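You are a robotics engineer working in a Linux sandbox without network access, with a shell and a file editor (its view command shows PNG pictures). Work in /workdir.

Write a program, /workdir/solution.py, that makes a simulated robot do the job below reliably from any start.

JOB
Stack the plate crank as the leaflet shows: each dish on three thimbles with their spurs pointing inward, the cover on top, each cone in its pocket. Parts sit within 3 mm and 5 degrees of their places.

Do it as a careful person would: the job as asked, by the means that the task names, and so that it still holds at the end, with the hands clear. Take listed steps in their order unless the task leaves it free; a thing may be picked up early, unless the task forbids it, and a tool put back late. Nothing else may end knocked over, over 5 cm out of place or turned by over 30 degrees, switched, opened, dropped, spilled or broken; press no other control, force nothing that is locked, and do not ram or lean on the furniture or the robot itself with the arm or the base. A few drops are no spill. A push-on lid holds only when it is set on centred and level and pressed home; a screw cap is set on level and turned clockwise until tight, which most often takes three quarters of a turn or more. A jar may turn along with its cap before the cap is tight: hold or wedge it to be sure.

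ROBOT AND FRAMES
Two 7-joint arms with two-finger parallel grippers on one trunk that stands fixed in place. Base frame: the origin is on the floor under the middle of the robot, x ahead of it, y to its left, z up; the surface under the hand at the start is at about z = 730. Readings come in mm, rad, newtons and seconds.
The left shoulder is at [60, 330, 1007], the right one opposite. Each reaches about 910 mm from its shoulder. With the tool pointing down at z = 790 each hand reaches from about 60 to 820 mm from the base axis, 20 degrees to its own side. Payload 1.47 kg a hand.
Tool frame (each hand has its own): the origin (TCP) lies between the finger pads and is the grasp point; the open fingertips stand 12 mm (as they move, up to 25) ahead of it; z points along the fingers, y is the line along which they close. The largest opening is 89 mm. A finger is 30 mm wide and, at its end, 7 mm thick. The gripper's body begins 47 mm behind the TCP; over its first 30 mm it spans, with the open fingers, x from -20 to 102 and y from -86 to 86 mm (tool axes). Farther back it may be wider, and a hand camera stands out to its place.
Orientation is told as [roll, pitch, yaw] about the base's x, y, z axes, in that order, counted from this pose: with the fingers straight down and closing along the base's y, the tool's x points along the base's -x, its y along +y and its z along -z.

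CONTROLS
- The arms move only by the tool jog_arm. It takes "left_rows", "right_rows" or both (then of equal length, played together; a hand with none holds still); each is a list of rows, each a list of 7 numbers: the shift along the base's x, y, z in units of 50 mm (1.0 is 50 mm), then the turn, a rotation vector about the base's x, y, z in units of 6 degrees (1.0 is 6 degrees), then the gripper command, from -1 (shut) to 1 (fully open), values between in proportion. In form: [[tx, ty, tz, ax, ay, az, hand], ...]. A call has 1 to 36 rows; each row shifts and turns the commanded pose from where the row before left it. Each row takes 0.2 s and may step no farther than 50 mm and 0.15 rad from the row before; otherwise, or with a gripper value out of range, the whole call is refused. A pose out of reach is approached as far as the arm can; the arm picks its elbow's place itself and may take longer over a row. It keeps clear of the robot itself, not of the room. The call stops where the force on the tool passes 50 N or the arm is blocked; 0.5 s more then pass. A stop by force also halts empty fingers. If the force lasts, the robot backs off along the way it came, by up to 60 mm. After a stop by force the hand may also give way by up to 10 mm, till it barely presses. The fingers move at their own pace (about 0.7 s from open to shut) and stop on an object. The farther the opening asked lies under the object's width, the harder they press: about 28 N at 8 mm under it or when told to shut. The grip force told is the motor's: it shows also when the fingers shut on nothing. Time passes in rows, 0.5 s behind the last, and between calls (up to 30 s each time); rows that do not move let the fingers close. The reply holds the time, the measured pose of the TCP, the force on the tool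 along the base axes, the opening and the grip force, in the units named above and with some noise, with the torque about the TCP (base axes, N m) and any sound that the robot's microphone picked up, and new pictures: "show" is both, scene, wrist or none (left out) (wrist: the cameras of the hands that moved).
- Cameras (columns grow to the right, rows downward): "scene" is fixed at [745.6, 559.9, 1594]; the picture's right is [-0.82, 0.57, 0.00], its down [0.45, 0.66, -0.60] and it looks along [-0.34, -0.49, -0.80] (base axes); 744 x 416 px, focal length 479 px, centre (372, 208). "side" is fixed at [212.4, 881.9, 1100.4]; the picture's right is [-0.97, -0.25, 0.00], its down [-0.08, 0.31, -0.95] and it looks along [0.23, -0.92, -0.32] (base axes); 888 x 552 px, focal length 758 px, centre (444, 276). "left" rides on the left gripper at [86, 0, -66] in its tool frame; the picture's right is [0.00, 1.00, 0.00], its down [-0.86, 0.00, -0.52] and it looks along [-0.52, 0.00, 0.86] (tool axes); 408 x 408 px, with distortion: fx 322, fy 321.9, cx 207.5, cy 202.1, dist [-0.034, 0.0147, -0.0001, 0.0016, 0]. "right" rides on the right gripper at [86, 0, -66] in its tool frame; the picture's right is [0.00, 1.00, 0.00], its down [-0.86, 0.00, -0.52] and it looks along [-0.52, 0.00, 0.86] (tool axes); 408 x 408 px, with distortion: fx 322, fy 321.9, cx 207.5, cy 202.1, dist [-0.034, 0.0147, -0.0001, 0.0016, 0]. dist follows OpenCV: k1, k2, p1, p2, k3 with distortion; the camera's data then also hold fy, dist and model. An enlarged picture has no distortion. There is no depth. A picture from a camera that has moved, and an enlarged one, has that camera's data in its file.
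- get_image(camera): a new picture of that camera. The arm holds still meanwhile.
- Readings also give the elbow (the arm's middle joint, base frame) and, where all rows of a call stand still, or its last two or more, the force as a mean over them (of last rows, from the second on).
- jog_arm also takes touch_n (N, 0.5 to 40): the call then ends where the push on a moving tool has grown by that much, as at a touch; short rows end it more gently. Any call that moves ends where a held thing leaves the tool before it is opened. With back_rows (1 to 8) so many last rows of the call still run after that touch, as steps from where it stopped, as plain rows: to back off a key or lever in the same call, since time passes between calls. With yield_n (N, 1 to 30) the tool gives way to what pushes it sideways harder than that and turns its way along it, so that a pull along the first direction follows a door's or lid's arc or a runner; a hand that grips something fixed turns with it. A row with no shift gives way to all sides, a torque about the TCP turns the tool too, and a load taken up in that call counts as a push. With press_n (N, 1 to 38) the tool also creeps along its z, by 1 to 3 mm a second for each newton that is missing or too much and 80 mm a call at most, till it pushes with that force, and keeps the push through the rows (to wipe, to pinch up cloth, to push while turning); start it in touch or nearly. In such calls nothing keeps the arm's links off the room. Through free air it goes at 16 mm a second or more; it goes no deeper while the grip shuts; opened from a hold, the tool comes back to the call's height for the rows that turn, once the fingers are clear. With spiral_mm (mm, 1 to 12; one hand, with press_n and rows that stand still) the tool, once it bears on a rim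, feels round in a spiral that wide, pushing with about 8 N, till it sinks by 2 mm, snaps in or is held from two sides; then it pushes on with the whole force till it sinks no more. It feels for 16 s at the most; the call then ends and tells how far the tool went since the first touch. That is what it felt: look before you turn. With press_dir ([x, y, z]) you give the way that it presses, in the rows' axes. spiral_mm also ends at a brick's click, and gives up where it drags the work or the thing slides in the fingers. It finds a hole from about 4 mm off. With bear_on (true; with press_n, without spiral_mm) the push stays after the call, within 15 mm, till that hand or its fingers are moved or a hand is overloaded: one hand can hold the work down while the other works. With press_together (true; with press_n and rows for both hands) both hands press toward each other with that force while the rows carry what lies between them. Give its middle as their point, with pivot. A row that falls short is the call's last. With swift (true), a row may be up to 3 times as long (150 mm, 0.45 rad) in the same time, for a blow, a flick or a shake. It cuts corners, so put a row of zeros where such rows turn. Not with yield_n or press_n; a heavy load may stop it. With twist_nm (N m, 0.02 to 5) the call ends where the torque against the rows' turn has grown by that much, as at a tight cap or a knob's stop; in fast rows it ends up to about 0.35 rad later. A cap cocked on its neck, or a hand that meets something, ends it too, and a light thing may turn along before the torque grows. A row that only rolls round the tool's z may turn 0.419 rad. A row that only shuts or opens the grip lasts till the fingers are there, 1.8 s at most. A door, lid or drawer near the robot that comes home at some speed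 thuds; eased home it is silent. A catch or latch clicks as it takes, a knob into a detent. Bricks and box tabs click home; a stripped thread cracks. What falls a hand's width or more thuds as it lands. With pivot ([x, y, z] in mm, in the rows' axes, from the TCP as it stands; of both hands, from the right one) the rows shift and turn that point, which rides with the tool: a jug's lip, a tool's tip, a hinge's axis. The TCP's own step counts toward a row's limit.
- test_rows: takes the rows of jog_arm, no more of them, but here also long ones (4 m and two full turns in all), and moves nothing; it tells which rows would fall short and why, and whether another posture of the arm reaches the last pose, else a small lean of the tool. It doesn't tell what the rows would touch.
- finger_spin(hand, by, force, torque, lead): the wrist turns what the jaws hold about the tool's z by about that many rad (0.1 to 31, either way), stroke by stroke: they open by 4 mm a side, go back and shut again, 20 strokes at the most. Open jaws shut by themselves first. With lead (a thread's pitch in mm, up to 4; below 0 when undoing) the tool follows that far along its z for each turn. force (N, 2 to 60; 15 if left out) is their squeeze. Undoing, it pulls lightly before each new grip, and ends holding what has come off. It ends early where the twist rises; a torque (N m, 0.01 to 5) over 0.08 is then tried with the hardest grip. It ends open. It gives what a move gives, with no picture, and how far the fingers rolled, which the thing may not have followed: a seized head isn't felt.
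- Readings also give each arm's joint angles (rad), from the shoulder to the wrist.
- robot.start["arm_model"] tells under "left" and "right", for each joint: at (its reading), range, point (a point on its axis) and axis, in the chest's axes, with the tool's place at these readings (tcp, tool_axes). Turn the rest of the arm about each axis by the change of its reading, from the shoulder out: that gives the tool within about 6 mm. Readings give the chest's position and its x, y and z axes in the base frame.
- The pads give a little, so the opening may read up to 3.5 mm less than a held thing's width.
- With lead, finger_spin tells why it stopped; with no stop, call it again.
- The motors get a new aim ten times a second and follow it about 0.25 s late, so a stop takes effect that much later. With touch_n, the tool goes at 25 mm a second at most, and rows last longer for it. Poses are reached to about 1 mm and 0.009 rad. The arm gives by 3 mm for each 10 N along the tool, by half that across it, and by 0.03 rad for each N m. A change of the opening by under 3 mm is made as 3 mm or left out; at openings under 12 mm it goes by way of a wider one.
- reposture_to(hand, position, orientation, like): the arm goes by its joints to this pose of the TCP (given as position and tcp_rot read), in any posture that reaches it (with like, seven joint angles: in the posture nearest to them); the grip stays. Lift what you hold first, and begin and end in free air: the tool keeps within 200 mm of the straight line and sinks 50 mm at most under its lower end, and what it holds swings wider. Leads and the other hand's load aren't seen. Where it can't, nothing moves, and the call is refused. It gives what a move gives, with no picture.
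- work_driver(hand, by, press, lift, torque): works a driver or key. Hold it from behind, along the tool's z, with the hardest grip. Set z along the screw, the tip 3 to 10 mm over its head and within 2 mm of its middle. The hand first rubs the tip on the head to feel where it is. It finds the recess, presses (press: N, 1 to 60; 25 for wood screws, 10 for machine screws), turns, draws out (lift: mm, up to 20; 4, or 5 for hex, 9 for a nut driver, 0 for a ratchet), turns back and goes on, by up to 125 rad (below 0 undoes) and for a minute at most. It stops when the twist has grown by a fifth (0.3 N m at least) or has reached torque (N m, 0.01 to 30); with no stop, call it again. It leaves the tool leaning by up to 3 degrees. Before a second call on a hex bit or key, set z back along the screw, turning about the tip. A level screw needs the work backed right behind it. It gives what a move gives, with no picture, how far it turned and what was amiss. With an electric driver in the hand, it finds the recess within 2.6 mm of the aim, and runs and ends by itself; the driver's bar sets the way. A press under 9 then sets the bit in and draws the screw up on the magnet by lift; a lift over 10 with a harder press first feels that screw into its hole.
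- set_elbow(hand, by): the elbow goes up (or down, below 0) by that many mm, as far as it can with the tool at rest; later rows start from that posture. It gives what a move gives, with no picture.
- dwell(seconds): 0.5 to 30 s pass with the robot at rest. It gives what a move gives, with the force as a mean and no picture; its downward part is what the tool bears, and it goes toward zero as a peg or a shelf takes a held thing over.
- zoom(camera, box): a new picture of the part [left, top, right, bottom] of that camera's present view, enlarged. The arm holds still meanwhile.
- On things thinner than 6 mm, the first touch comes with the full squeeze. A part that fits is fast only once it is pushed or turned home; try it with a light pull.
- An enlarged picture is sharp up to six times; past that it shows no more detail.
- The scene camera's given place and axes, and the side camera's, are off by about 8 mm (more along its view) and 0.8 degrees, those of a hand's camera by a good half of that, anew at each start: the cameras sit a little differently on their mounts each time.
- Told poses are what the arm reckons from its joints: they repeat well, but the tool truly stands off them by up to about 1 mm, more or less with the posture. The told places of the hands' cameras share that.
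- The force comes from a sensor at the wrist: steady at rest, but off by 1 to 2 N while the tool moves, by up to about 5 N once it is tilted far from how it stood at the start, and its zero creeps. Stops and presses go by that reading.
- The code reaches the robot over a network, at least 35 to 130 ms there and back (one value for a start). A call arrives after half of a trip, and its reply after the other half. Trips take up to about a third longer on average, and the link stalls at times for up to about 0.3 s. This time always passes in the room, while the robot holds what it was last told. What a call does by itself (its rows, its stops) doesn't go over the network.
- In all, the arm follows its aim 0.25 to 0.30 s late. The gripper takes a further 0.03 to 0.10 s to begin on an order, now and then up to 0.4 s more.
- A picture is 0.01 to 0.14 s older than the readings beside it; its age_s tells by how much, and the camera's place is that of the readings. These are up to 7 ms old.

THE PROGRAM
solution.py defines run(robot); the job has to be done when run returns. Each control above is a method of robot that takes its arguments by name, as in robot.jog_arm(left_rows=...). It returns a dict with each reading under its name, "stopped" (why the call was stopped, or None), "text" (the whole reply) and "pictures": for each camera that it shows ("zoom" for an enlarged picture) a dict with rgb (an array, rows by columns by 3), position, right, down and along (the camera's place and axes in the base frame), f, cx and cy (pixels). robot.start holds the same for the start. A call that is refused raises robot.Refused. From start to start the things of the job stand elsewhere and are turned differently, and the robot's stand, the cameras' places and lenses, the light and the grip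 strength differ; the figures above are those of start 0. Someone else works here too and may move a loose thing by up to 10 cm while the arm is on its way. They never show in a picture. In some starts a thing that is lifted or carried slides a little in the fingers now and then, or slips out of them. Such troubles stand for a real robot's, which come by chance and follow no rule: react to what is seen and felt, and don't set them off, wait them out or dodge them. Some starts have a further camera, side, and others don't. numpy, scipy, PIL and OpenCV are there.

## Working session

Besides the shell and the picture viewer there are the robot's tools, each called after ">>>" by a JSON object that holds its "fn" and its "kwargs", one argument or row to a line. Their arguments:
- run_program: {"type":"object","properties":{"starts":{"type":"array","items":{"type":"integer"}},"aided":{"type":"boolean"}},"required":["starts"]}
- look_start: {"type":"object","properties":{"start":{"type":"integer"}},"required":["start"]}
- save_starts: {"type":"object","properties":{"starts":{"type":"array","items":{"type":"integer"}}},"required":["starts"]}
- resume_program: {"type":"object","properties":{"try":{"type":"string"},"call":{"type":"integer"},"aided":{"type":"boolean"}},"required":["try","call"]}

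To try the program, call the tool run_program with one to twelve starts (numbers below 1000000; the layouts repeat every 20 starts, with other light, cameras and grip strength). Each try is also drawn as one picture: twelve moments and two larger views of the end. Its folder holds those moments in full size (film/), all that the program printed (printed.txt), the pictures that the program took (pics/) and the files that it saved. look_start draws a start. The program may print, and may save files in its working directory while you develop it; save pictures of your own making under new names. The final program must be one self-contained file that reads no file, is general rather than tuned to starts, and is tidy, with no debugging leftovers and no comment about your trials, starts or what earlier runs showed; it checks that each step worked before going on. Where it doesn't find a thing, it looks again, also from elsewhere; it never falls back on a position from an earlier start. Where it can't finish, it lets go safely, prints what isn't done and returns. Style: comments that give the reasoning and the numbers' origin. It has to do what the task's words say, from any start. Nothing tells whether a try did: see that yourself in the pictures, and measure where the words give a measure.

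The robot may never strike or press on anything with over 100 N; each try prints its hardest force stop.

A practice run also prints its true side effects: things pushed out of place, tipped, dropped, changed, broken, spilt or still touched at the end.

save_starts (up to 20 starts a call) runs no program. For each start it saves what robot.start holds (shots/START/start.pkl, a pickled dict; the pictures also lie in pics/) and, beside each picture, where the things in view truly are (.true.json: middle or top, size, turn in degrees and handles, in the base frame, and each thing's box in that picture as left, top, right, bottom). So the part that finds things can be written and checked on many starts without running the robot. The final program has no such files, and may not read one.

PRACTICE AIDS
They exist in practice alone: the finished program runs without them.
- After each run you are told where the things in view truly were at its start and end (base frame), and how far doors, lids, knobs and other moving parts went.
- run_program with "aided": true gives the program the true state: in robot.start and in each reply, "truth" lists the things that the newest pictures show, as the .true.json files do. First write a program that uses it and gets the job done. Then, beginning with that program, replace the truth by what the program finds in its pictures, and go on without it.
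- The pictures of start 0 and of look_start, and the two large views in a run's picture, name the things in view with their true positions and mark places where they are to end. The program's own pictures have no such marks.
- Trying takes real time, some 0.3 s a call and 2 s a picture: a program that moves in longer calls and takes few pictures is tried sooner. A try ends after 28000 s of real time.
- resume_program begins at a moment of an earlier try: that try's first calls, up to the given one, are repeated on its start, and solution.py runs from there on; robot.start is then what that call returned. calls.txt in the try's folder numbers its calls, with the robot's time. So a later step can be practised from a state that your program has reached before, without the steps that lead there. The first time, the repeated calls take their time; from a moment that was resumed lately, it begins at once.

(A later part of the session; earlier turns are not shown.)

```bash
cd /workdir && cat src/60_grasps.py
```

```text
# ----------------------------------------------------------------------------------------------
# Choosing a grasp that suits both the place where a part lies and the place where it goes
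# ----------------------------------------------------------------------------------------------

# tool: the tool's pose in the part's frame; width: what the jaws then hold; opening: before that.
Grasp = collections.namedtuple('Grasp', 'cost tool width opening')
Move = collections.namedtuple('Move', 'hand grasp start goal')


def grasps(point, azimuth, width, play, floor, top, leans, slides=(0,), cost=0.0):
    """Level jaws on an upright line through `point`, with the camera toward `azimuth`.

    The fingers reach down to the height `floor` and the gripped faces end at `top`. The hand may
    lean about the jaws' line, and the part may sit `slide` mm off the middle of the 31 mm pads.
    """
    for lean, slide in itertools.product(leans, slides):
        turn = about('z', azimuth + 180) @ DOWN @ about('y', lean)
        height = floor + 15.5 * abs(turn[2, 0]) + slide * turn[2, 0]
        if top - height >= 4:
            lost = (height - floor) / (top - floor)
            yield Grasp(cost + 3 * lost + abs(slide) / 20, pose((*point, height) - turn @ (slide, 0, 25), turn),
                        width, width + 2 * play)


def all_grasps():
    table = collections.defaultdict(list)
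    # A thimble: the tips stay 3 mm above the spur. With the spur about 60 degrees to one side, the
    # camera sees both it and the peg below; past 120 degrees the thimble hides it.
    for azimuth in range(-120, 121, 15):
        table['thimble'] += grasps((0, 0), azimuth, 22, 7, SPUR_TOP + 3, 29, (0, -15, 15, -30, 30),
                                   cost=((abs(azimuth) - 60) / 50) ** 2)
    # A dish is wider than the jaws open, so they pinch its wall. The flat inner pad meets it with
    # its edges, 37 mm from the middle, and the outer one at 45 mm.
    for azimuth in (-90, 90):
        table['dish'] += grasps((41, 0), azimuth, 8, 8, 7.5, 16.5, (0, -10, 10))
    for azimuth in range(0, 360, 15):
        table['cover'] += grasps((0, 0), azimuth, 24, 8, 10.5, 25, (0, -15, 15))
    # A cone: by its foot, of which 9.5 mm stand out of the pocket. One pad lies on a slanted side
    # (17.4 degrees) and the other on the far corner, or both lie on the parallel sides.
    leans, slides = (0, -8, 8, -15, 15, -22, 22, -30, 30), (0, -5, 5, -9, 9)
    for half_turn in (0, 180):
        for side in (-1, 1):
            table['cone'] += grasps((4.9, -side), half_turn + 17.4 * side, 21, 5, 7.5, 15.5, leans, slides)
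        table['cone'] += grasps((0, 0), half_turn + 90, 16, 5, 7.5, 15.5, leans, slides)
    return table


GRASPS = all_grasps()
# Turns about its own axis that leave a part as it is: where it lies, and in its place. A dish's
# grip (its +x side) has to come down between two columns, which stand at 60, 180 and 300 degrees.
ALIKE = {'dish': range(0, 360, 15)}
ALIKE_IN_PLACE = {'dish': (0, 120, 240), 'cover': (0, 120, 240)}


def crowding(bench, tool, opening, but):
    """How tight it is for a hand that comes straight down to this pose; infinite if it can't."""
    shape = hand_shape(round(opening))
    # Heights are known better than outlines, so 1 mm will do underneath, and 4 mm to the sides.
    gaps = bench.gaps(shape, lifted(tool, 3), but)
    for height in (20, 45, 80):
        if gaps.min() >= 4:
            gaps = np.minimum(gaps, bench.gaps(shape, lifted(tool, height), but))
    return np.sum((np.maximum(0, 14 - gaps) / 6) ** 2) if gaps.min() >= 4 else np.inf


def choose_move(bench, hands, thing, goals, reaches, shunned):
    """The easiest way to take a part to one of the goals with one grasp, or None.

    `hands` pairs each hand with a cost of using it; `shunned` are tool poses that have failed.
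    """
    starts = [thing.pose @ flat(yaw=yaw) for yaw in ALIKE.get(thing.kind, [0])]
    options = []
    for (hand, cost), grasp in itertools.product(hands, GRASPS[thing.kind]):
        takes = [(hand.strain(start @ grasp.tool), k) for k, start in enumerate(starts)]
        takes = [take for take in takes if take[0] < np.inf]
        puts = [(hand.strain(goal @ grasp.tool), k) for k, goal in enumerate(goals if takes else ())]
        options += [(cost + grasp.cost + a + b, Move(hand, grasp, starts[i], goals[k]))
                    for (a, i), (b, k) in itertools.product(takes, puts) if b < np.inf]
    options.sort(key=lambda option: option[0])
    known = {}

    def tightness(at, grasp):
        key = id(at), id(grasp)
        if key not in known:
            tool = at @ grasp.tool
            repeats = sum(np.all(np.abs(step_between(tool, bad)) < doubt(12, 12, 10, 20)) for bad in shunned)
            known[key] = crowding(bench, tool, grasp.opening, thing) + 2 * repeats
        return known[key]

    # The room round the hand is slow to work out, so only for options that may still win.
    for _ in range(12):
        best, least = None, np.inf
        for k, (cost, move) in enumerate(options):
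            if cost >= least:
                break
            cost += tightness(move.goal, move.grasp)
            if cost < least and cost + tightness(move.start, move.grasp) < least:
                best, least = k, cost + tightness(move.start, move.grasp)
        if best is None:
            return None
        move = options.pop(best)[1]
        take, put = move.start @ move.grasp.tool, move.goal @ move.grasp.tool
        if reaches(move.hand, [lifted(take, 100), take, lifted(take, 100), lifted(put, 60), put]):
            return move
        options = [(cost, other) for cost, other in options
                   if other.hand is not move.hand or other.grasp is not move.grasp or other.goal is not move.goal]
    return None
```

```bash
cd /workdir && cat src/70_job.py
```

```text
# ----------------------------------------------------------------------------------------------
# The job
# ----------------------------------------------------------------------------------------------

HOVER = 45.0        # parts and places are looked at from this height over the final pose
# How far a part goes down in touch with others: a peg, the columns round a dish, a pocket.
TRAVEL_IN = {'thimble': 9.0, 'dish': 30.0, 'cover': 9.0, 'cone': 6.0}


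def leaflet_steps():
    """Each part in the leaflet's order, with its place in the base's frame."""
    for tier, colour in enumerate(DISHES):
        z = PLATE_TOP + tier * TIER
        for x, y, _ in COLUMNS:
            yield Thing('thimble', flat(x, y, z, heading((-x, -y))))
        yield Thing('dish', flat(z=z + SPUR_TOP), colour)
    yield Thing('cover', flat(z=PLATE_TOP + len(DISHES) * TIER))
    for (x, y, _), colour in zip(POCKETS, CONES):
        yield Thing('cone', flat(x, y, PLATE_TOP), colour)


def best_fit(thing, starts, views, spread, others, reach, axes=np.eye(3)):
    """Fits from each start and keeps the best; the first is the likeliest and wins near ties."""
    results = []
    for k, start in enumerate(starts):
        trial = thing.at(start)
        share, length = fit([trial], views, spread, others, reach, axes)
        results.append((share * min(1, length / 60) + 0.02 * (k == 0), trial.pose))
    share, thing.pose = max(results, key=lambda result: result[0])
    return share


class Job:
    def __init__(self, robot):
        self.right, self.left = Hand(robot, 'right'), Hand(robot, 'left')
        self.hand = self.left           # the one at work; the other one waits at its own side
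        self.bench = Bench()
        self.held = None                # the part in the hand, with its pose in the tool frame
        self.width = 0.0                # of the held part between the jaws
        self.shunned = []

    # ---- Getting about ----

    def travel(self, goal, opening=None, exact=True):
        """Up, across and down, crossing as low as keeps hand and load 20 mm from everything."""
        hand = self.hand
        bodies = [(hand_shape(round(max(hand.opening, opening or 0))), np.eye(4))]
        if self.held:
            bodies.append((self.held.shape, self.held.pose))
        lowest = max(hand.pose[2, 3], goal[2, 3])
        for height in lowest + np.arange(0, 300, 25) if self.bench.base else [lowest]:
            up, over = lifted(hand.pose, height - hand.pose[2, 3]), lifted(goal, height - goal[2, 3])
            count = 2 + int(apart(up, over) / 25 + abs(hand.twist(up) - hand.twist(over)) / 15)
            if not self.bench.base or all(self.bench.gaps(shape, tool @ at).min() >= 20 for shape, at in bodies
                                          for tool in hand.path(up, over, np.linspace(0, 1, count))):
                break
        if up[2, 3] > hand.pose[2, 3] + 3:
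            hand.move(up, exact=False)
        if over[2, 3] > goal[2, 3] + 3:
            hand.move(over, opening, exact)
        hand.move(goal, opening, exact)

    def park(self):
        at = np.array([350.0, 470.0 * self.hand.sign, 1000.0])
        if norm(self.hand.pose[:3, 3] - at) > 30:
            self.travel(tool_pose(at, self.hand.bearing(at) + 180), exact=False)

    def use(self, hand):
        if hand is not self.hand:
            self.park()
            self.hand = hand

    def look_down(self, x, y, height=350.0):
        self.travel(self.hand.facing((x, y, BOARD_Z), height, 180, 31), None if self.held else OPEN, exact=False)
        return self.hand.look()

    # ---- Finding things ----

    def sweep(self, hand, shift=0.0):
        """Views from 350 mm, 440 mm wide: most of this hand's side of the table shows in two or more."""
        self.use(hand)
        ys = (-40, -260, -480) if hand is self.right else (370, 150)
        return [self.look_down(x + shift / 2, y + shift)
                for k, y in enumerate(ys) for x in (370, 600)[::-1 if k % 2 else 1]]

    def calibrate(self):
        """Ties this hand and its camera to the base: by one touch, and by views from four sides."""
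        hand, base = self.hand, self.bench.base
        middle = base.pose[:3, 3]
        plate = tool_pose(middle + (0, 0, PLATE_TOP + fingertips(0)), hand.bearing(middle) + 60)
        self.travel(lifted(plate, 60), 0)
        hand.move(lifted(plate, 10))
        touched = hand.feel(lifted(plate, -8), 3, 1.5)
        error = plate[2, 3] - hand.pose[2, 3]
        hand.move(lifted(plate, 60))
        if not touched or abs(error) > 4:
            raise Trouble('the base is not where it was seen')
        hand.shift((0, 0, error))
        views = []
        for twist, distance in ((-140, 270), (-60, 210), (60, 270), (140, 210)):
            tool = hand.facing(moved(base.pose, (20, 0, PLATE_TOP)), distance, hand.bearing(middle) + 180 + twist)
            self.travel(tool, OPEN, exact=False)
            views.append(hand.look())
        seen = base.at(base.pose)
        fit([seen], views, doubt(15, 0.05, 0.05, 4), reach=12, calibrate=True)
        if min(fit([seen.at(seen.pose)], [view], doubt(0.5, 0.5, 0.1, 0.2), reach=1)[0] for view in views) < 0.4:
            hand.mount = hand.told_mount
            raise Trouble('the views of the base disagree')
        hand.mount_doubt = 1.0
        rack = moved(seen.pose, [[(98, y, 21) for y in range(-60, 61, 5)]])
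        hand.cast = hand.cast + np.median(np.vstack([view.tint(rack)[0] for view in views]), 0) - TINTS['ceramic']
        # Each arm's told positions are up to about 1 mm off; the second one adopts the first one's.
        if hand is self.left and apart(seen.pose, base.pose) < 5:
            hand.shift(base.pose[:3, 3] - seen.pose[:3, 3])
        else:
            base.pose = flat(*seen.pose[:2, 3], BOARD_Z, yaw_of(seen.pose))

    def find_base(self, views):
        """Before calibration the camera may be 15 mm off along its view, hence three heights."""
        share, base = max((find_one('base', views, WORK_AREA, range(0, 360, 5), BOARD_Z + dz, 8)
                           for dz in (0, -12, 12)), key=lambda found: found[0])
        if share < 0.3:
            raise Trouble("the base doesn't show")
        found = flat(*base.pose[:2, 3], BOARD_Z, yaw_of(base.pose))
        self.bench.base = self.bench.base or base
        self.bench.move_stack(found)

    def survey(self):
        bench, views = self.bench, []
        for hand in (self.right, self.left):
            for shift in (0, 60, -60):
                own = self.sweep(hand, shift)
                try:
                    if hand is self.right or shift:
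                        self.find_base(own)
                    self.calibrate()
                    break
                except Trouble as trouble:
                    print(f'Looking again: {trouble}.')
            else:
                raise Trouble("the base can't be found")
            views += own
            if hand is self.right:
                y = bench.base.pose[1, 3]
                self.travel(hand.facing((750, y - 90, 860), 420, hand.bearing((500, y)) - 35, -12), exact=False)
                facing_leaflet = hand.look()
        share, bench.board = find_one('board', views, WORK_AREA, np.arange(-9, 9.1, 0.75), TABLE_Z, 8)
        if share < 0.3:
            raise Trouble("the board doesn't show")
        _, bench.leaflet = find_one('leaflet', [facing_leaflet], ((500, 1050), (-450, 350)), np.arange(-15, 15.1, 1.5),
                                    TABLE_Z, 15)
        bench.take_stock(views, WORK_AREA)

    def look_round(self, point):
        """A part isn't where it was: it may have been moved by 100 mm, or have fallen near here."""
        x, y = np.clip(point[0], 320, 620), point[1]
        views = [self.look_down(x + dx, y + dy, 330) for dx, dy in ((-40, -70), (60, 0), (-40, 70))]
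        self.bench.take_stock(views, ((point[0] - 150, point[0] + 150), (y - 150, y + 150)))

    def next_part(self, wanted):
        """Of several alike, the nearest to the stack goes first, while the stack is still low."""
        for shift in (0, 70, -70, None):
            parts = [t for t in self.bench.loose if (t.kind, t.colour) == (wanted.kind, wanted.colour)]
            if parts:
                return min(parts, key=lambda t: apart(t.pose, self.bench.base.pose))
            if shift is not None:
                self.bench.take_stock(self.sweep(self.right, shift) + self.sweep(self.left, shift), WORK_AREA)
        raise Missing(f'no {wanted} can be found')

    def sight(self, thing):
        """Measures a loose part from close by. Its turn may have been misjudged from afar."""
        views = [self.hand.look(thing.corners, 14)]
        spread = self.bench.settle(thing)
        yaws = range(0, 360, 20) if thing.kind in ('thimble', 'cone') else [0]
        share = best_fit(thing, [thing.pose @ flat(yaw=yaw) for yaw in yaws], views, spread,
                         self.bench.standing(thing), 6)
        if share < 0.35:
            self.bench.loose.remove(thing)
            self.look_round(thing.pose[:3, 3])
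            raise Trouble(f"the {thing} isn't where it was seen")

    def measure_stack(self, view, others):
        """The base's pose as this view has it, which takes out the arm's error in this posture."""
        stack = [thing.at(thing.pose) for thing in self.bench.stack]
        share, length = fit(stack, [view], doubt(1.2, 0.7, 0.05, 0.4), others, 3)
        if share < 0.3 or length < 60:
            x, y = self.bench.base.pose[:2, 3]
            self.find_base([self.look_down(min(x, 600), y + dy) for dy in (-60, 60)])
            raise Trouble("the stack isn't where it was seen")
        return stack

    # ---- Handling parts ----

    def reaches(self, hand, poses):
        self.use(hand)                  # or the other arm might count as being in the way
        return hand.can_follow(poses)

    def plan(self, thing, goals):
        hands = [(hand, 0.0 if hand is self.hand else 0.7) for hand in (self.right, self.left)]
        return choose_move(self.bench, hands, thing, goals, self.reaches, self.shunned)

    def plan_with_stop(self, thing, goals):
        """Straight to a goal if one grasp serves both ends; else to a free spot from which one does."""
        move = self.plan(thing, goals)
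        if move:
            return move, True
        between = (thing.pose[:3, 3] + self.bench.base.pose[:3, 3]) / 2
        self.bench.loose.remove(thing)
        try:
            for spot in self.bench.free_spots(thing, between)[:40:8]:
                stops = [spot @ flat(yaw=yaw) for yaw in range(0, 360, 30)]
                for _ in range(4):
                    move = self.plan(thing, stops)
                    if not move:
                        break
                    if self.plan(thing.at(move.goal), goals):
                        return move, False
                    stops = [stop for stop in stops if abs(wrap(yaw_of(stop) - yaw_of(move.goal))) > 35]
        finally:
            self.bench.loose.append(thing)
        raise Missing(f'the hands have no way to take the {thing}')

    def take(self, thing, goals):
        """Picks the part up; returns the pose to take it to, and whether that is its place."""
        for _ in range(4):
            move, direct = self.plan_with_stop(thing, goals)
            self.use(move.hand)
            hand, grasp, thing.pose = move.hand, move.grasp, move.start
            self.travel(lifted(thing.pose @ grasp.tool, HOVER), grasp.opening)
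            self.sight(thing)
            tool = thing.pose @ grasp.tool
            if (np.all(np.abs(step_between(move.start, thing.pose)) < doubt(5, 5, 6, 10))
                    and crowding(self.bench, tool, grasp.opening, thing) < np.inf):
                break
        else:
            raise Trouble(f"the {thing} doesn't show the same way twice")
        self.shunned.append(tool)
        hand.move(lifted(tool, HOVER - 8))
        if hand.feel(tool, 5, 3) and hand.pose[2, 3] > tool[2, 3] + 1.5:
            raise Trouble(f'the fingers met something {hand.pose[2, 3] - tool[2, 3]:.0f} mm above the {thing}')
        hand.fingers(0)
        self.width = grasp.width
        if not self.gripping():
            width = hand.opening
            hand.fingers(grasp.opening)
            raise Trouble(f'the jaws closed to {width:.0f} mm on the {thing}')
        self.shunned.pop()
        self.bench.loose.remove(thing)
        self.held = thing.at(inv(hand.pose) @ thing.pose)
        self.held.pose[1, 3] = inv(grasp.tool)[1, 3]        # the jaws centre what they grip
        hand.move(lifted(hand.pose, 25))
        return move.goal, direct

    def gripping(self):
        """The pads give, so the opening may read up to 3.5 mm under the part's width."""
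        return -4.5 < self.hand.opening - self.width < 3

    def measure_held(self, view):
        """Where the part sits in the fingers now: it may have shifted in them since it was taken."""
        tool = view.tool
        thing = self.held.at(tool @ self.held.pose)
        spin = {'dish': 0.01, 'cone': 0.6}.get(thing.kind, 4)
        spread = np.r_[1.5, 0.8, 1, np.radians([0.7, 2, spin])]
        share = best_fit(thing, [thing.pose], [view], spread, (), 3, tool[:3, :3])
        # A slide keeps to the plane of the pads.
        slid = thing.at(thing.pose)
        starts = [tool @ pose((x, 0, z + 15), about('y', angle)) @ pose((0, 0, -15)) @ self.held.pose
                  for x, z, angle in itertools.product((0, -6, 6), (0, 6), (0, -12, 12))]
        if best_fit(slid, starts, [view], spread * (3, 1, 4, 1, 4, 2), (), 5, tool[:3, :3]) > share + 0.15:
            thing.pose = slid.pose
            share = best_fit(thing, [thing.pose], [view], spread, (), 2, tool[:3, :3])
        if share < 0.3:
            raise Trouble(f"the {thing} doesn't show properly in the fingers")
        self.held.pose = inv(tool) @ thing.pose
        return thing

    def aim(self, goal, on_stack):
        """From above the goal, measures part and stack in one view; returns the goal and the tool's pose."""
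        hand = self.hand
        place = inv(self.bench.base.pose) @ goal
        tool = goal @ inv(self.held.pose)
        for _ in range(4):
            above = lifted(tool, HOVER)
            if apart(above, hand.pose) < 25:
                hand.move(above)
            else:
                self.travel(above)
            view = hand.look(np.vstack([moved(hand.pose, self.held.corners), self.held.at(goal).corners]), 22)
            thing = self.measure_held(view)
            if on_stack:
                goal = self.measure_stack(view, [thing])[0].pose @ place
            if thing.kind == 'dish':
                goal = goal @ flat(yaw=wrap(yaw_of(thing.pose) - yaw_of(goal)))
            before, tool = tool, goal @ inv(self.held.pose)
            if crowding(self.bench, tool, self.width + 8, None) == np.inf:
                raise Trouble(f'the {thing} has shifted too far in the fingers')
            if np.all(np.abs(step_between(before, tool)) < doubt(4, 4, 4, 6)):
                return goal, tool
        raise Trouble(f'the {self.held} keeps shifting in the fingers')

    def put(self, goal, on_stack):
        """Lowers the held part till it is felt to rest at the right height, and lets go."""
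        hand, kind = self.hand, self.held.kind
        for _ in range(3):
            seat, tool = self.aim(goal, on_stack)
            hand.move(lifted(tool, TRAVEL_IN[kind] + 6))
            touched = hand.feel(lifted(tool, 0.2 if kind == 'dish' else -2.5), 3, 1.5)
            if kind == 'cone' and on_stack and 1.5 < hand.pose[2, 3] - tool[2, 3] < 8:
                hand.jog([[0.0] * 6 + [hand.command]] * 3, press_n=4, spiral_mm=2.5, press_dir=[0, 0, -1])
            proud = touched * (hand.pose[2, 3] - tool[2, 3])
            if not self.gripping():
                raise Trouble(f'the {self.held} left the fingers')
            if proud < 1.5 or not on_stack:
                break
            print(f'The {self.held} stopped {proud:.1f} mm above its seat; aiming again.')
        else:
            raise Trouble(f"the {self.held} won't go home")
        thing = self.held.at(seat)
        self.bench.loose.append(thing)
        self.held = None
        hand.fingers(self.width + 10)
        hand.move(lifted(hand.pose, HOVER))
        return thing

    def check(self, thing, place):
        """Looks whether the part has stayed in its place, within 70 % of the 3 mm and 5 degrees allowed."""
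        view = self.hand.look(thing.corners, 25)
        stack = self.measure_stack(view, [thing])
        goal = stack[0].pose @ place
        spin = 0.01 if thing.kind == 'dish' else 4
        share = best_fit(thing, [goal], [view], doubt(1.5, 0.8, 1.5, spin), stack, 3)
        error = step_between(goal, thing.pose)
        if share < 0.3 or norm(error[:3]) > 2.1 or np.degrees(norm(error[3:])) > 3:
            raise Trouble(f'the {thing} sits {norm(error[:3]):.1f} mm and {np.degrees(norm(error[3:])):.1f}'
                          f' degrees off its place (edges matched: {share:.0%})')
        self.bench.loose.remove(thing)
        self.bench.stacked.append(thing.at(self.bench.base.pose @ place))

    def recover(self):
        """Ends with an empty hand clear of things: what it still holds is set down on the board."""
        hand = self.hand
        fell = hand.pose[:3, 3]
        if hand.pose[2, 3] < 980:
            hand.move(lifted(hand.pose, HOVER), exact=False)
        if self.held and self.gripping():
            shape = hand_shape(round(self.width + 10))
            stops = [spot @ flat(yaw=yaw) for spot in self.bench.free_spots(self.held, fell)[:30:3]
                     for yaw in range(0, 360, 30)]
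            stop = min(stops, key=lambda at: hand.strain(at @ inv(self.held.pose)) + apart(at, hand.pose) / 200)
            self.put(stop, False)
        elif self.held:
            self.held = None
            self.look_round(fell)

    def do_step(self, wanted):
        for _ in range(8):
            try:
                thing = self.next_part(wanted)
                goals = [self.bench.base.pose @ wanted.pose @ flat(yaw=yaw)
                         for yaw in ALIKE_IN_PLACE.get(wanted.kind, [0])]
                goal, direct = self.take(thing, goals)
                place = inv(self.bench.base.pose) @ goal
                thing = self.put(goal, direct)
                if direct:
                    self.check(thing, place)
                    return
            except Trouble as trouble:
                print(f'Trying again: {trouble}.')
                self.recover()
        raise Missing(f"the {wanted} didn't get into its place")


class Missing(Exception):
    """The job can't go on."""


def run(robot):
    job = Job(robot)
    steps = list(leaflet_steps())
    try:
        job.survey()
        for step in steps:
            job.do_step(step)
        print('The crank is stacked.')
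    except (Trouble, Missing, robot.Refused) as reason:
        print(f'Stopping: {reason}. Not done:', ', '.join(map(str, steps[len(job.bench.stacked):])))
    job.park()
```

```bash
cd /workdir && cat build.sh dev/debug.py dev/lib.py dev/mkres.py dev/t7.py dev/sub.py; ls runs shots | head -80
```

```text
#!/bin/bash
cd /workdir; if [ "$1" = final ]; then cat src/*.py > solution.py; else cat src/*.py dev/debug.py $1 > solution.py; fi
python3 -c "import solution" && (python3 -m pyflakes solution.py 2>/dev/null | head -5; wc -l solution.py)

# ======== development hooks ========
import pickle, sys, time, builtins
_LOG=[]; _VIEWS=[]; _T=[0.0]; _TRUTH=[None]; _N=[0]; _OUT=[]
def _d(*a): _OUT.append(f'[{_N[0]} {_T[0]:.0f}s] '+' '.join(str(x) for x in a))
_print=print
def print(*a): _print(f'[{_N[0]}]',*a); _d('!!',*a)
def _ps(T): return f'({T[0,3]:.1f},{T[1,3]:.1f},{T[2,3]:.1f}) y{yaw_of(T):.1f} t{tilt_of(T):.1f}'
def _st(s): return f'd({s[0]:.1f},{s[1]:.1f},{s[2]:.1f}|'+','.join(f'{a:.1f}' for a in np.degrees(s[3:]))+')'
class _Robot:
    def __init__(s,r): s._r=r; s.start=r.start; s.Refused=r.Refused
    def __getattr__(s,n):
        f=getattr(s._r,n)
        def g(**k):
            r=f(**k); _N[0]+=1; _T[0]=r.get('time_s',_T[0])
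            if r.get('truth'): _TRUTH[0]=r['truth']
            if r.get('stopped') and 'touch_n' not in k and 'spiral_mm' not in k: _d('STOP',r['stopped'])
            if 'spiral_mm' in k: _d('SPIRAL',r['text'][r['text'].find('right_elbow'):].replace('\n',' ')[35:400])
            for key in r:
                if 'sound' in key or 'heard' in key: _d('SOUND',key,r[key])
                if 'fall short' in key: _d('short',str(r[key])[:170])
            return r
        return g
def _wrap(cls,name,after):
    f=getattr(cls,name) if cls else globals()[name]
    def g(*a,**k):
        t=time.process_time(); r=f(*a,**k); after(r,time.process_time()-t,*a,**k); return r
    setattr(cls,name,g) if cls else globals().__setitem__(name,g)
def _look(v,t,h,*a,**k):
    v.n=len(_VIEWS); _VIEWS.append(dict(call=_N[0],f=v.f,centre=v.centre,told_tool=v.told_tool,opening=h.opening,side=h.side,mount=h.mount,told_mount=h.told_mount,offset=h.offset,cast=h.cast,truth=_TRUTH[0]))
_wrap(Hand,'look',_look)
def _bf(r,t,thing,starts,views,spread,others,*a,**k):
    who=sys._getframe(2).f_code.co_name; _d(' ',who,f'v{views[0].n}',thing,f'q{r:.2f}',_ps(thing.pose),_st(np.kron(np.eye(2),(a[1] if len(a)>1 else np.eye(3)).T)@step_between(starts[0],thing.pose)),f'n{len(starts)}')
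    _LOG.append((who,views[0].n,r,[(thing.kind,thing.pose)],[(o.kind,o.pose) for o in others],starts[0]))
_wrap(None,'best_fit',_bf)
_fit=fit
def fit(things,views,spread,others=(),*a,**k):
    p=things[0].pose; r=_fit(things,views,spread,others,*a,**k); who=sys._getframe(1).f_code.co_name
    if who in('measure_stack','calibrate','<genexpr>','find_one','take_stock'):
        if who in('measure_stack','calibrate') or who=='find_one' and r[0]>.45: _d(' ',who,f'v{views[0].n}',things[0],f'q{r[0]:.2f} L{r[1]:.0f}',_ps(things[0].pose),_st(step_between(p,things[0].pose)))
        if who=='measure_stack': _LOG.append((who,views[0].n,r[0],[(o.kind,o.pose) for o in things],[(o.kind,o.pose) for o in others],p))
    return r
_wrap(Hand,'feel',lambda r,t,h,goal,n,s,**k:_d('  feel',r,_st(step_between(goal,h.pose)),h.force,h.opening))
_wrap(Hand,'fingers',lambda r,t,h,o:_d('  fingers',o,h.opening,h.force))
def _plan(m,t,job,thing,goals,*a):
    if m: _d('plan',thing,_ps(thing.pose),m.hand.side,f'cost {m.grasp.cost:.1f} w{m.grasp.width} az{wrap(yaw_and_lean(m.grasp.tool)[0]-180):.0f} lean{np.degrees(np.arcsin(m.grasp.tool[2,0])):.0f} at{m.grasp.tool[:3,3].round()} tw {m.hand.twist(m.start@m.grasp.tool):.0f}/{m.hand.twist(m.goal@m.grasp.tool):.0f} {t:.1f}s')
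    else: _d('plan',thing,_ps(thing.pose),'NONE',f'{t:.1f}s')
_wrap(Job,'plan',_plan)
_wrap(Bench,'take_stock',lambda r,t,b,*a:_d('stock',f'{t:.0f}s',', '.join(f'{x} {x.pose[:3,3].round()}'+(f' t{tilt_of(x.pose):.0f}' if tilt_of(x.pose)>2 else '') for x in b.loose)))
_JOB=[]
_wrap(Job,'__init__',lambda r,t,j,*a:_JOB.append(j))
_run=run
def run(robot):
    try: _run(_Robot(robot))
    finally:
        j=_JOB[0]; open('debug.txt','w').write('\n'.join(_OUT)+'\n')
        pickle.dump(dict(log=_LOG,views=_VIEWS,things=[(t.kind,t.colour,t.pose) for t in [j.bench.board]+j.bench.standing() if t]),open('debug.pkl','wb'))
import glob,pickle,json,sys,time,os
from PIL import Image
for _f in sorted(glob.glob('/workdir/src/*.py')): exec(compile(open(_f).read(),_f,'exec'))
def truth(s):
    t=json.load(open(glob.glob(f'/workdir/shots/{s%20}/pics/*scene.true.json')[0])); t=t if isinstance(t,list) else t.get('things',t)
    out=[]
    for o in t:
        c=np.array(o['centre']); a=o['yaw']+90
        if 'base' in o['name']: out.append(Thing('base',flat(c[0],c[1],742,a-180)@pose((-14.5,0,0))))
        elif 'thimble' in o['name']: out.append(Thing('thimble',flat(c[0],c[1],742,a)@pose((-9,0,0))))
        else: out.append(Thing('dish',flat(c[0],c[1],742,0)))
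    return out
def overlay(view,things,sc=1.0,label='',others=()):
    im=cv2.resize(view.rgb,None,fx=sc,fy=sc,interpolation=cv2.INTER_CUBIC if sc>=1 else cv2.INTER_AREA)
    m=cv2.resize(view.usable,im.shape[1::-1])>.5; im[cv2.morphologyEx(m.astype(np.uint8),cv2.MORPH_GRADIENT,np.ones((2,2)))>0]=(255,0,255)
    if things:
        e=Edges(view,things,others,1.25)
        if e.count:
            for u,w in zip((view.project(e.points)+.5)*sc-.5,e.nearest(.5)[1]): cv2.circle(im,tuple(np.round(u*16).astype(int).tolist()),11,(0,255,255) if w>.3 else (255,0,0),-1,cv2.LINE_AA,4)
    cv2.putText(im,label,(4,14),0,.45,(255,255,0),1); return im
def mont(ims,n,out='/workdir/pics/a.png'):
    ims=list(ims)
    while len(ims)%n: ims.append(0*ims[0])
    Image.fromarray(np.vstack([np.hstack(ims[i:i+n]) for i in range(0,len(ims),n)])).save(out)
def ps(T): return f'({T[0,3]:.1f},{T[1,3]:.1f},{T[2,3]:.1f}) yaw {yaw_of(T):.1f} tilt {tilt_of(T):.1f}'
class FakeHand:
    def __init__(s,d): s.__dict__.update(d); s.opening=89; s.mount_doubt=1.5; s.lens=dict(f=322); s.offset=np.array([0,0,d.get('rise',0)]) if 'offset' not in d else d['offset']; s.cast=d.get('cast',np.zeros(2))
def mkview(h,v):
    C=v['told_tool']@h.told_mount; h.pose=pose(h.offset)@v['told_tool']
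    return View(h,dict(rgb=v['rgb'],f=v['f'],cx=v['centre'][0]+.5,cy=v['centre'][1]+.5,position=C[:3,3],right=C[:3,0],down=C[:3,1],along=C[:3,2]))
SURV=[22,23,24,26,27,30,31,32,34,37,38,39]
def survey(s):
    d=pickle.load(open(glob.glob(f'/workdir/runs/010_start{s}/survey.pkl')[0],'rb')); out={}
    off=d['right']['base'][:3,3]-d['left']['base'][:3,3]
    for side,n in (('right',6),('left',4)):
        h=FakeHand(d[side]['hand'])
        if side=='left':
            for v in d[side]['V']: v['told_tool']=pose(off)@v['told_tool']
        V=[mkview(h,v) for v in d[side]['V']]; out[side]=V[:n]; out[side+'_cal']=V[n:n+4]; out[side+'_leaf']=V[-1]
    out['base']=Thing('base',d['right']['base']); out['all']=out['right']+out['left']; return out
def mosaic(views,z=750,xs=(180,850),ys=(-700,560)):
    X,Y=np.meshgrid(np.arange(xs[1],xs[0],-1.),np.arange(ys[1],ys[0],-1.),indexing='ij'); P=np.stack([X,Y,0*X+z],-1)
    best=np.full(X.shape,1e9); out=np.zeros(X.shape+(3,),np.uint8)
    for v in views:
        uv=v.project(P); d=np.where(sample(v.usable,uv)>.99,norm(P-v.camera[:3,3],axis=-1),1e10); m=d<best; out[m]=sample(v.rgb,uv)[m]; best[m]=d[m]
    return out
def load(run):
    d=pickle.load(open(glob.glob(f'/workdir/runs/{run}*/debug.pkl')[0],'rb')); d['dir']=glob.glob(f'/workdir/runs/{run}*')[0]
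    d['pics']=sorted(glob.glob(d['dir']+'/pics/*_zoom.png'),key=lambda p:int(os.path.basename(p).split('_')[0]))[-len(d['views']):]; return d
def getview(d,n):
    v=dict(d['views'][n]); v['rgb']=np.array(Image.open(d['pics'][n]).convert('RGB'))
    h=FakeHand(dict(mount=v['mount'],told_mount=v['told_mount'],offset=v['offset'],cast=v['cast'])); h.opening=v['opening']; h.mount_doubt=1
    return mkview(h,v)
def show(run,ns,cols=3,size=600,raw=False):
    d=load(run); ims=[]
    for n in ns:
        v=getview(d,n); L=[l for l in d['log'] if l[1]==n]; last={}
        for l in L: last[l[0]]=l
        things=[Thing(k,p) for l in last.values() for k,p in l[3]]
        sc=size/v.rgb.shape[0]
        if raw: ims.append(cv2.resize(v.rgb,(size,size),interpolation=cv2.INTER_AREA))
        ims.append(overlay(v,things,sc,f'v{n} '+' '.join(f'{k} {l[2]:.2f}' for k,l in last.items()))[:size,:size])
    mont(ims,cols)
if __name__=='__main__' and len(sys.argv)>2 and sys.argv[0].endswith('lib.py'):
    show(sys.argv[1],[int(a) for a in sys.argv[2].split(',')],*[int(a) for a in sys.argv[3:]])
# usage: mkres.py run call body.py : builds a solution that starts with the hands' calibration of that run
import pickle,glob,sys,numpy as np
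run,call,body=sys.argv[1],int(sys.argv[2]),sys.argv[3]
d=pickle.load(open(glob.glob(f'/workdir/runs/{run}*/debug.pkl')[0],'rb'))
src=''.join(open(f).read() for f in sorted(glob.glob('/workdir/src/*.py')))+open('/workdir/dev/debug.py').read()
cal={}
for v in d['views']: cal[v['side']]={k:np.asarray(v[k]).tolist() for k in('mount','told_mount','offset','cast')}
st=pickle.load(open(glob.glob('/workdir/shots/1/start.pkl')[0],'rb'))
src+=f'''
CAL={cal}
THINGS={[(k,c,p.tolist()) for k,c,p in d['things']]}
ARM={ {s:{'point':np.asarray(st['arm_model'][s]['point']).tolist()} for s in ('left','right')} }
def resumed(robot):
    r=_Robot(robot); st=dict(robot.jog_arm(right_rows=[[0]*6+[GRIP['right']]],left_rows=[[0]*6+[GRIP['left']]],show='wrist')); st['arm_model']=ARM; r.start=st
    j=Job(r)
    for h in (j.right,j.left):
        c=CAL[h.side]; h.mount,h.told_mount,h.cast=np.array(c['mount']),np.array(c['told_mount']),np.array(c['cast']); h.shift(np.array(c['offset'])); h.mount_doubt=1.; h.command=GRIP[h.side]
    for k,c,p in THINGS:
        t=Thing(k,np.array(p),c)
        if k in('board','leaflet','base'): setattr(j.bench,k,t)
        elif t.pose[2,3]>750: j.bench.stacked.append(t)
        else: j.bench.loose.append(t)
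    return j
def run(robot):
    try: body(resumed(robot))
    finally:
        j=_JOB[0]; open('debug.txt','w').write('\\n'.join(_OUT)+'\\n')
        pickle.dump(dict(log=_LOG,views=_VIEWS,things=[(t.kind,t.colour,t.pose) for t in [j.bench.board]+j.bench.standing() if t]),open('debug.pkl','wb'))
'''+open(body).read()
open('/workdir/solution.py','w').write(src)
exec(open('/workdir/dev/lib.py').read())
class R:
    def test_rows(s,**k): return {}
for s in SURV:
    D=survey(s); V=D['all']; r=R(); r.start=pickle.load(open(f'shots/{s%20}/start.pkl','rb')); job=Job(r); b=job.bench; b.base=D['base']; t0=time.time()
    q1,b.board=find_one('board', V, WORK_AREA, np.arange(-9, 9.1, 0.75), TABLE_Z, 8)
    q2,b.leaflet=find_one('leaflet', [D['right_leaf']], ((500, 1050), (-450, 350)), np.arange(-15, 15.1, 1.5),TABLE_Z, 15)
    b.take_stock(V,WORK_AREA); tr=[t for t in truth(s) if t.kind=='thimble']
    print(s,f'{q1:.2f} {q2:.2f}',collections.Counter(t.kind for t in b.loose).values(),'thimbles ok',sum(min(apart(t.pose,l.pose) for l in b.loose if l.kind=='thimble')<5 for t in tr),f'{time.time()-t0:.0f}s',ps(b.leaflet.pose))
    pickle.dump([(t.kind,t.colour,t.pose) for t in [b.board]+b.standing()],open(f'/tmp/w{s}.pkl','wb'))
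    line=''
    for w in leaflet_steps():
        parts=[t for t in b.loose if (t.kind,t.colour)==(w.kind,w.colour)]
        if not parts: line+=f' MISSING {w}'; continue
        t=job.next_part(w); t0=time.time(); goals=[b.base.pose@w.pose@flat(yaw=y) for y in ALIKE_IN_PLACE.get(w.kind,[0])]
        try:
            m,d=job.plan_with_stop(t,goals); job.hand=m.hand
            ln=np.degrees(np.arcsin(m.grasp.tool[2,0])); line+=f' {w.kind[:2]}{m.hand.side[0].upper()}'+(f'{ln:.0f}' if abs(ln)>1 else '')+('' if d else '*')+(f'({time.time()-t0:.0f}s)' if time.time()-t0>2 else '')
        except Missing: line+=f' FAIL {w} {ps(t.pose)}'
        b.loose.remove(t); b.stacked.append(t.at(goals[0]))
    print('   ',line)
import glob
def sub(f,a,b):
    f=glob.glob(f'/workdir/src/{f}*.py')[0]; s=open(f).read(); assert s.count(a)==1,(f,a,s.count(a)); open(f,'w').write(s.replace(a,b))
runs:
002_start0
003_start0
004_start0
005_start0
005_start1
005_start2
005_start3
005_start4
005_start5
005_start6
005_start7
005_start8
005_start9
006_start1
007_start1
008_start0
009_start20
010_start22
010_start23
010_start24
010_start26
010_start27
010_start30
010_start31
010_start32
010_start34
010_start37
010_start38
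010_start39
011_start1
012_start1
013_start1
014_start1
015_start1
016_start1
017_start1
018_start1
018_start2
018_start3

shots:
0
1
10
11
12
13
14
15
16
17
18
19
2
3
4
5
6
7
8
9
```

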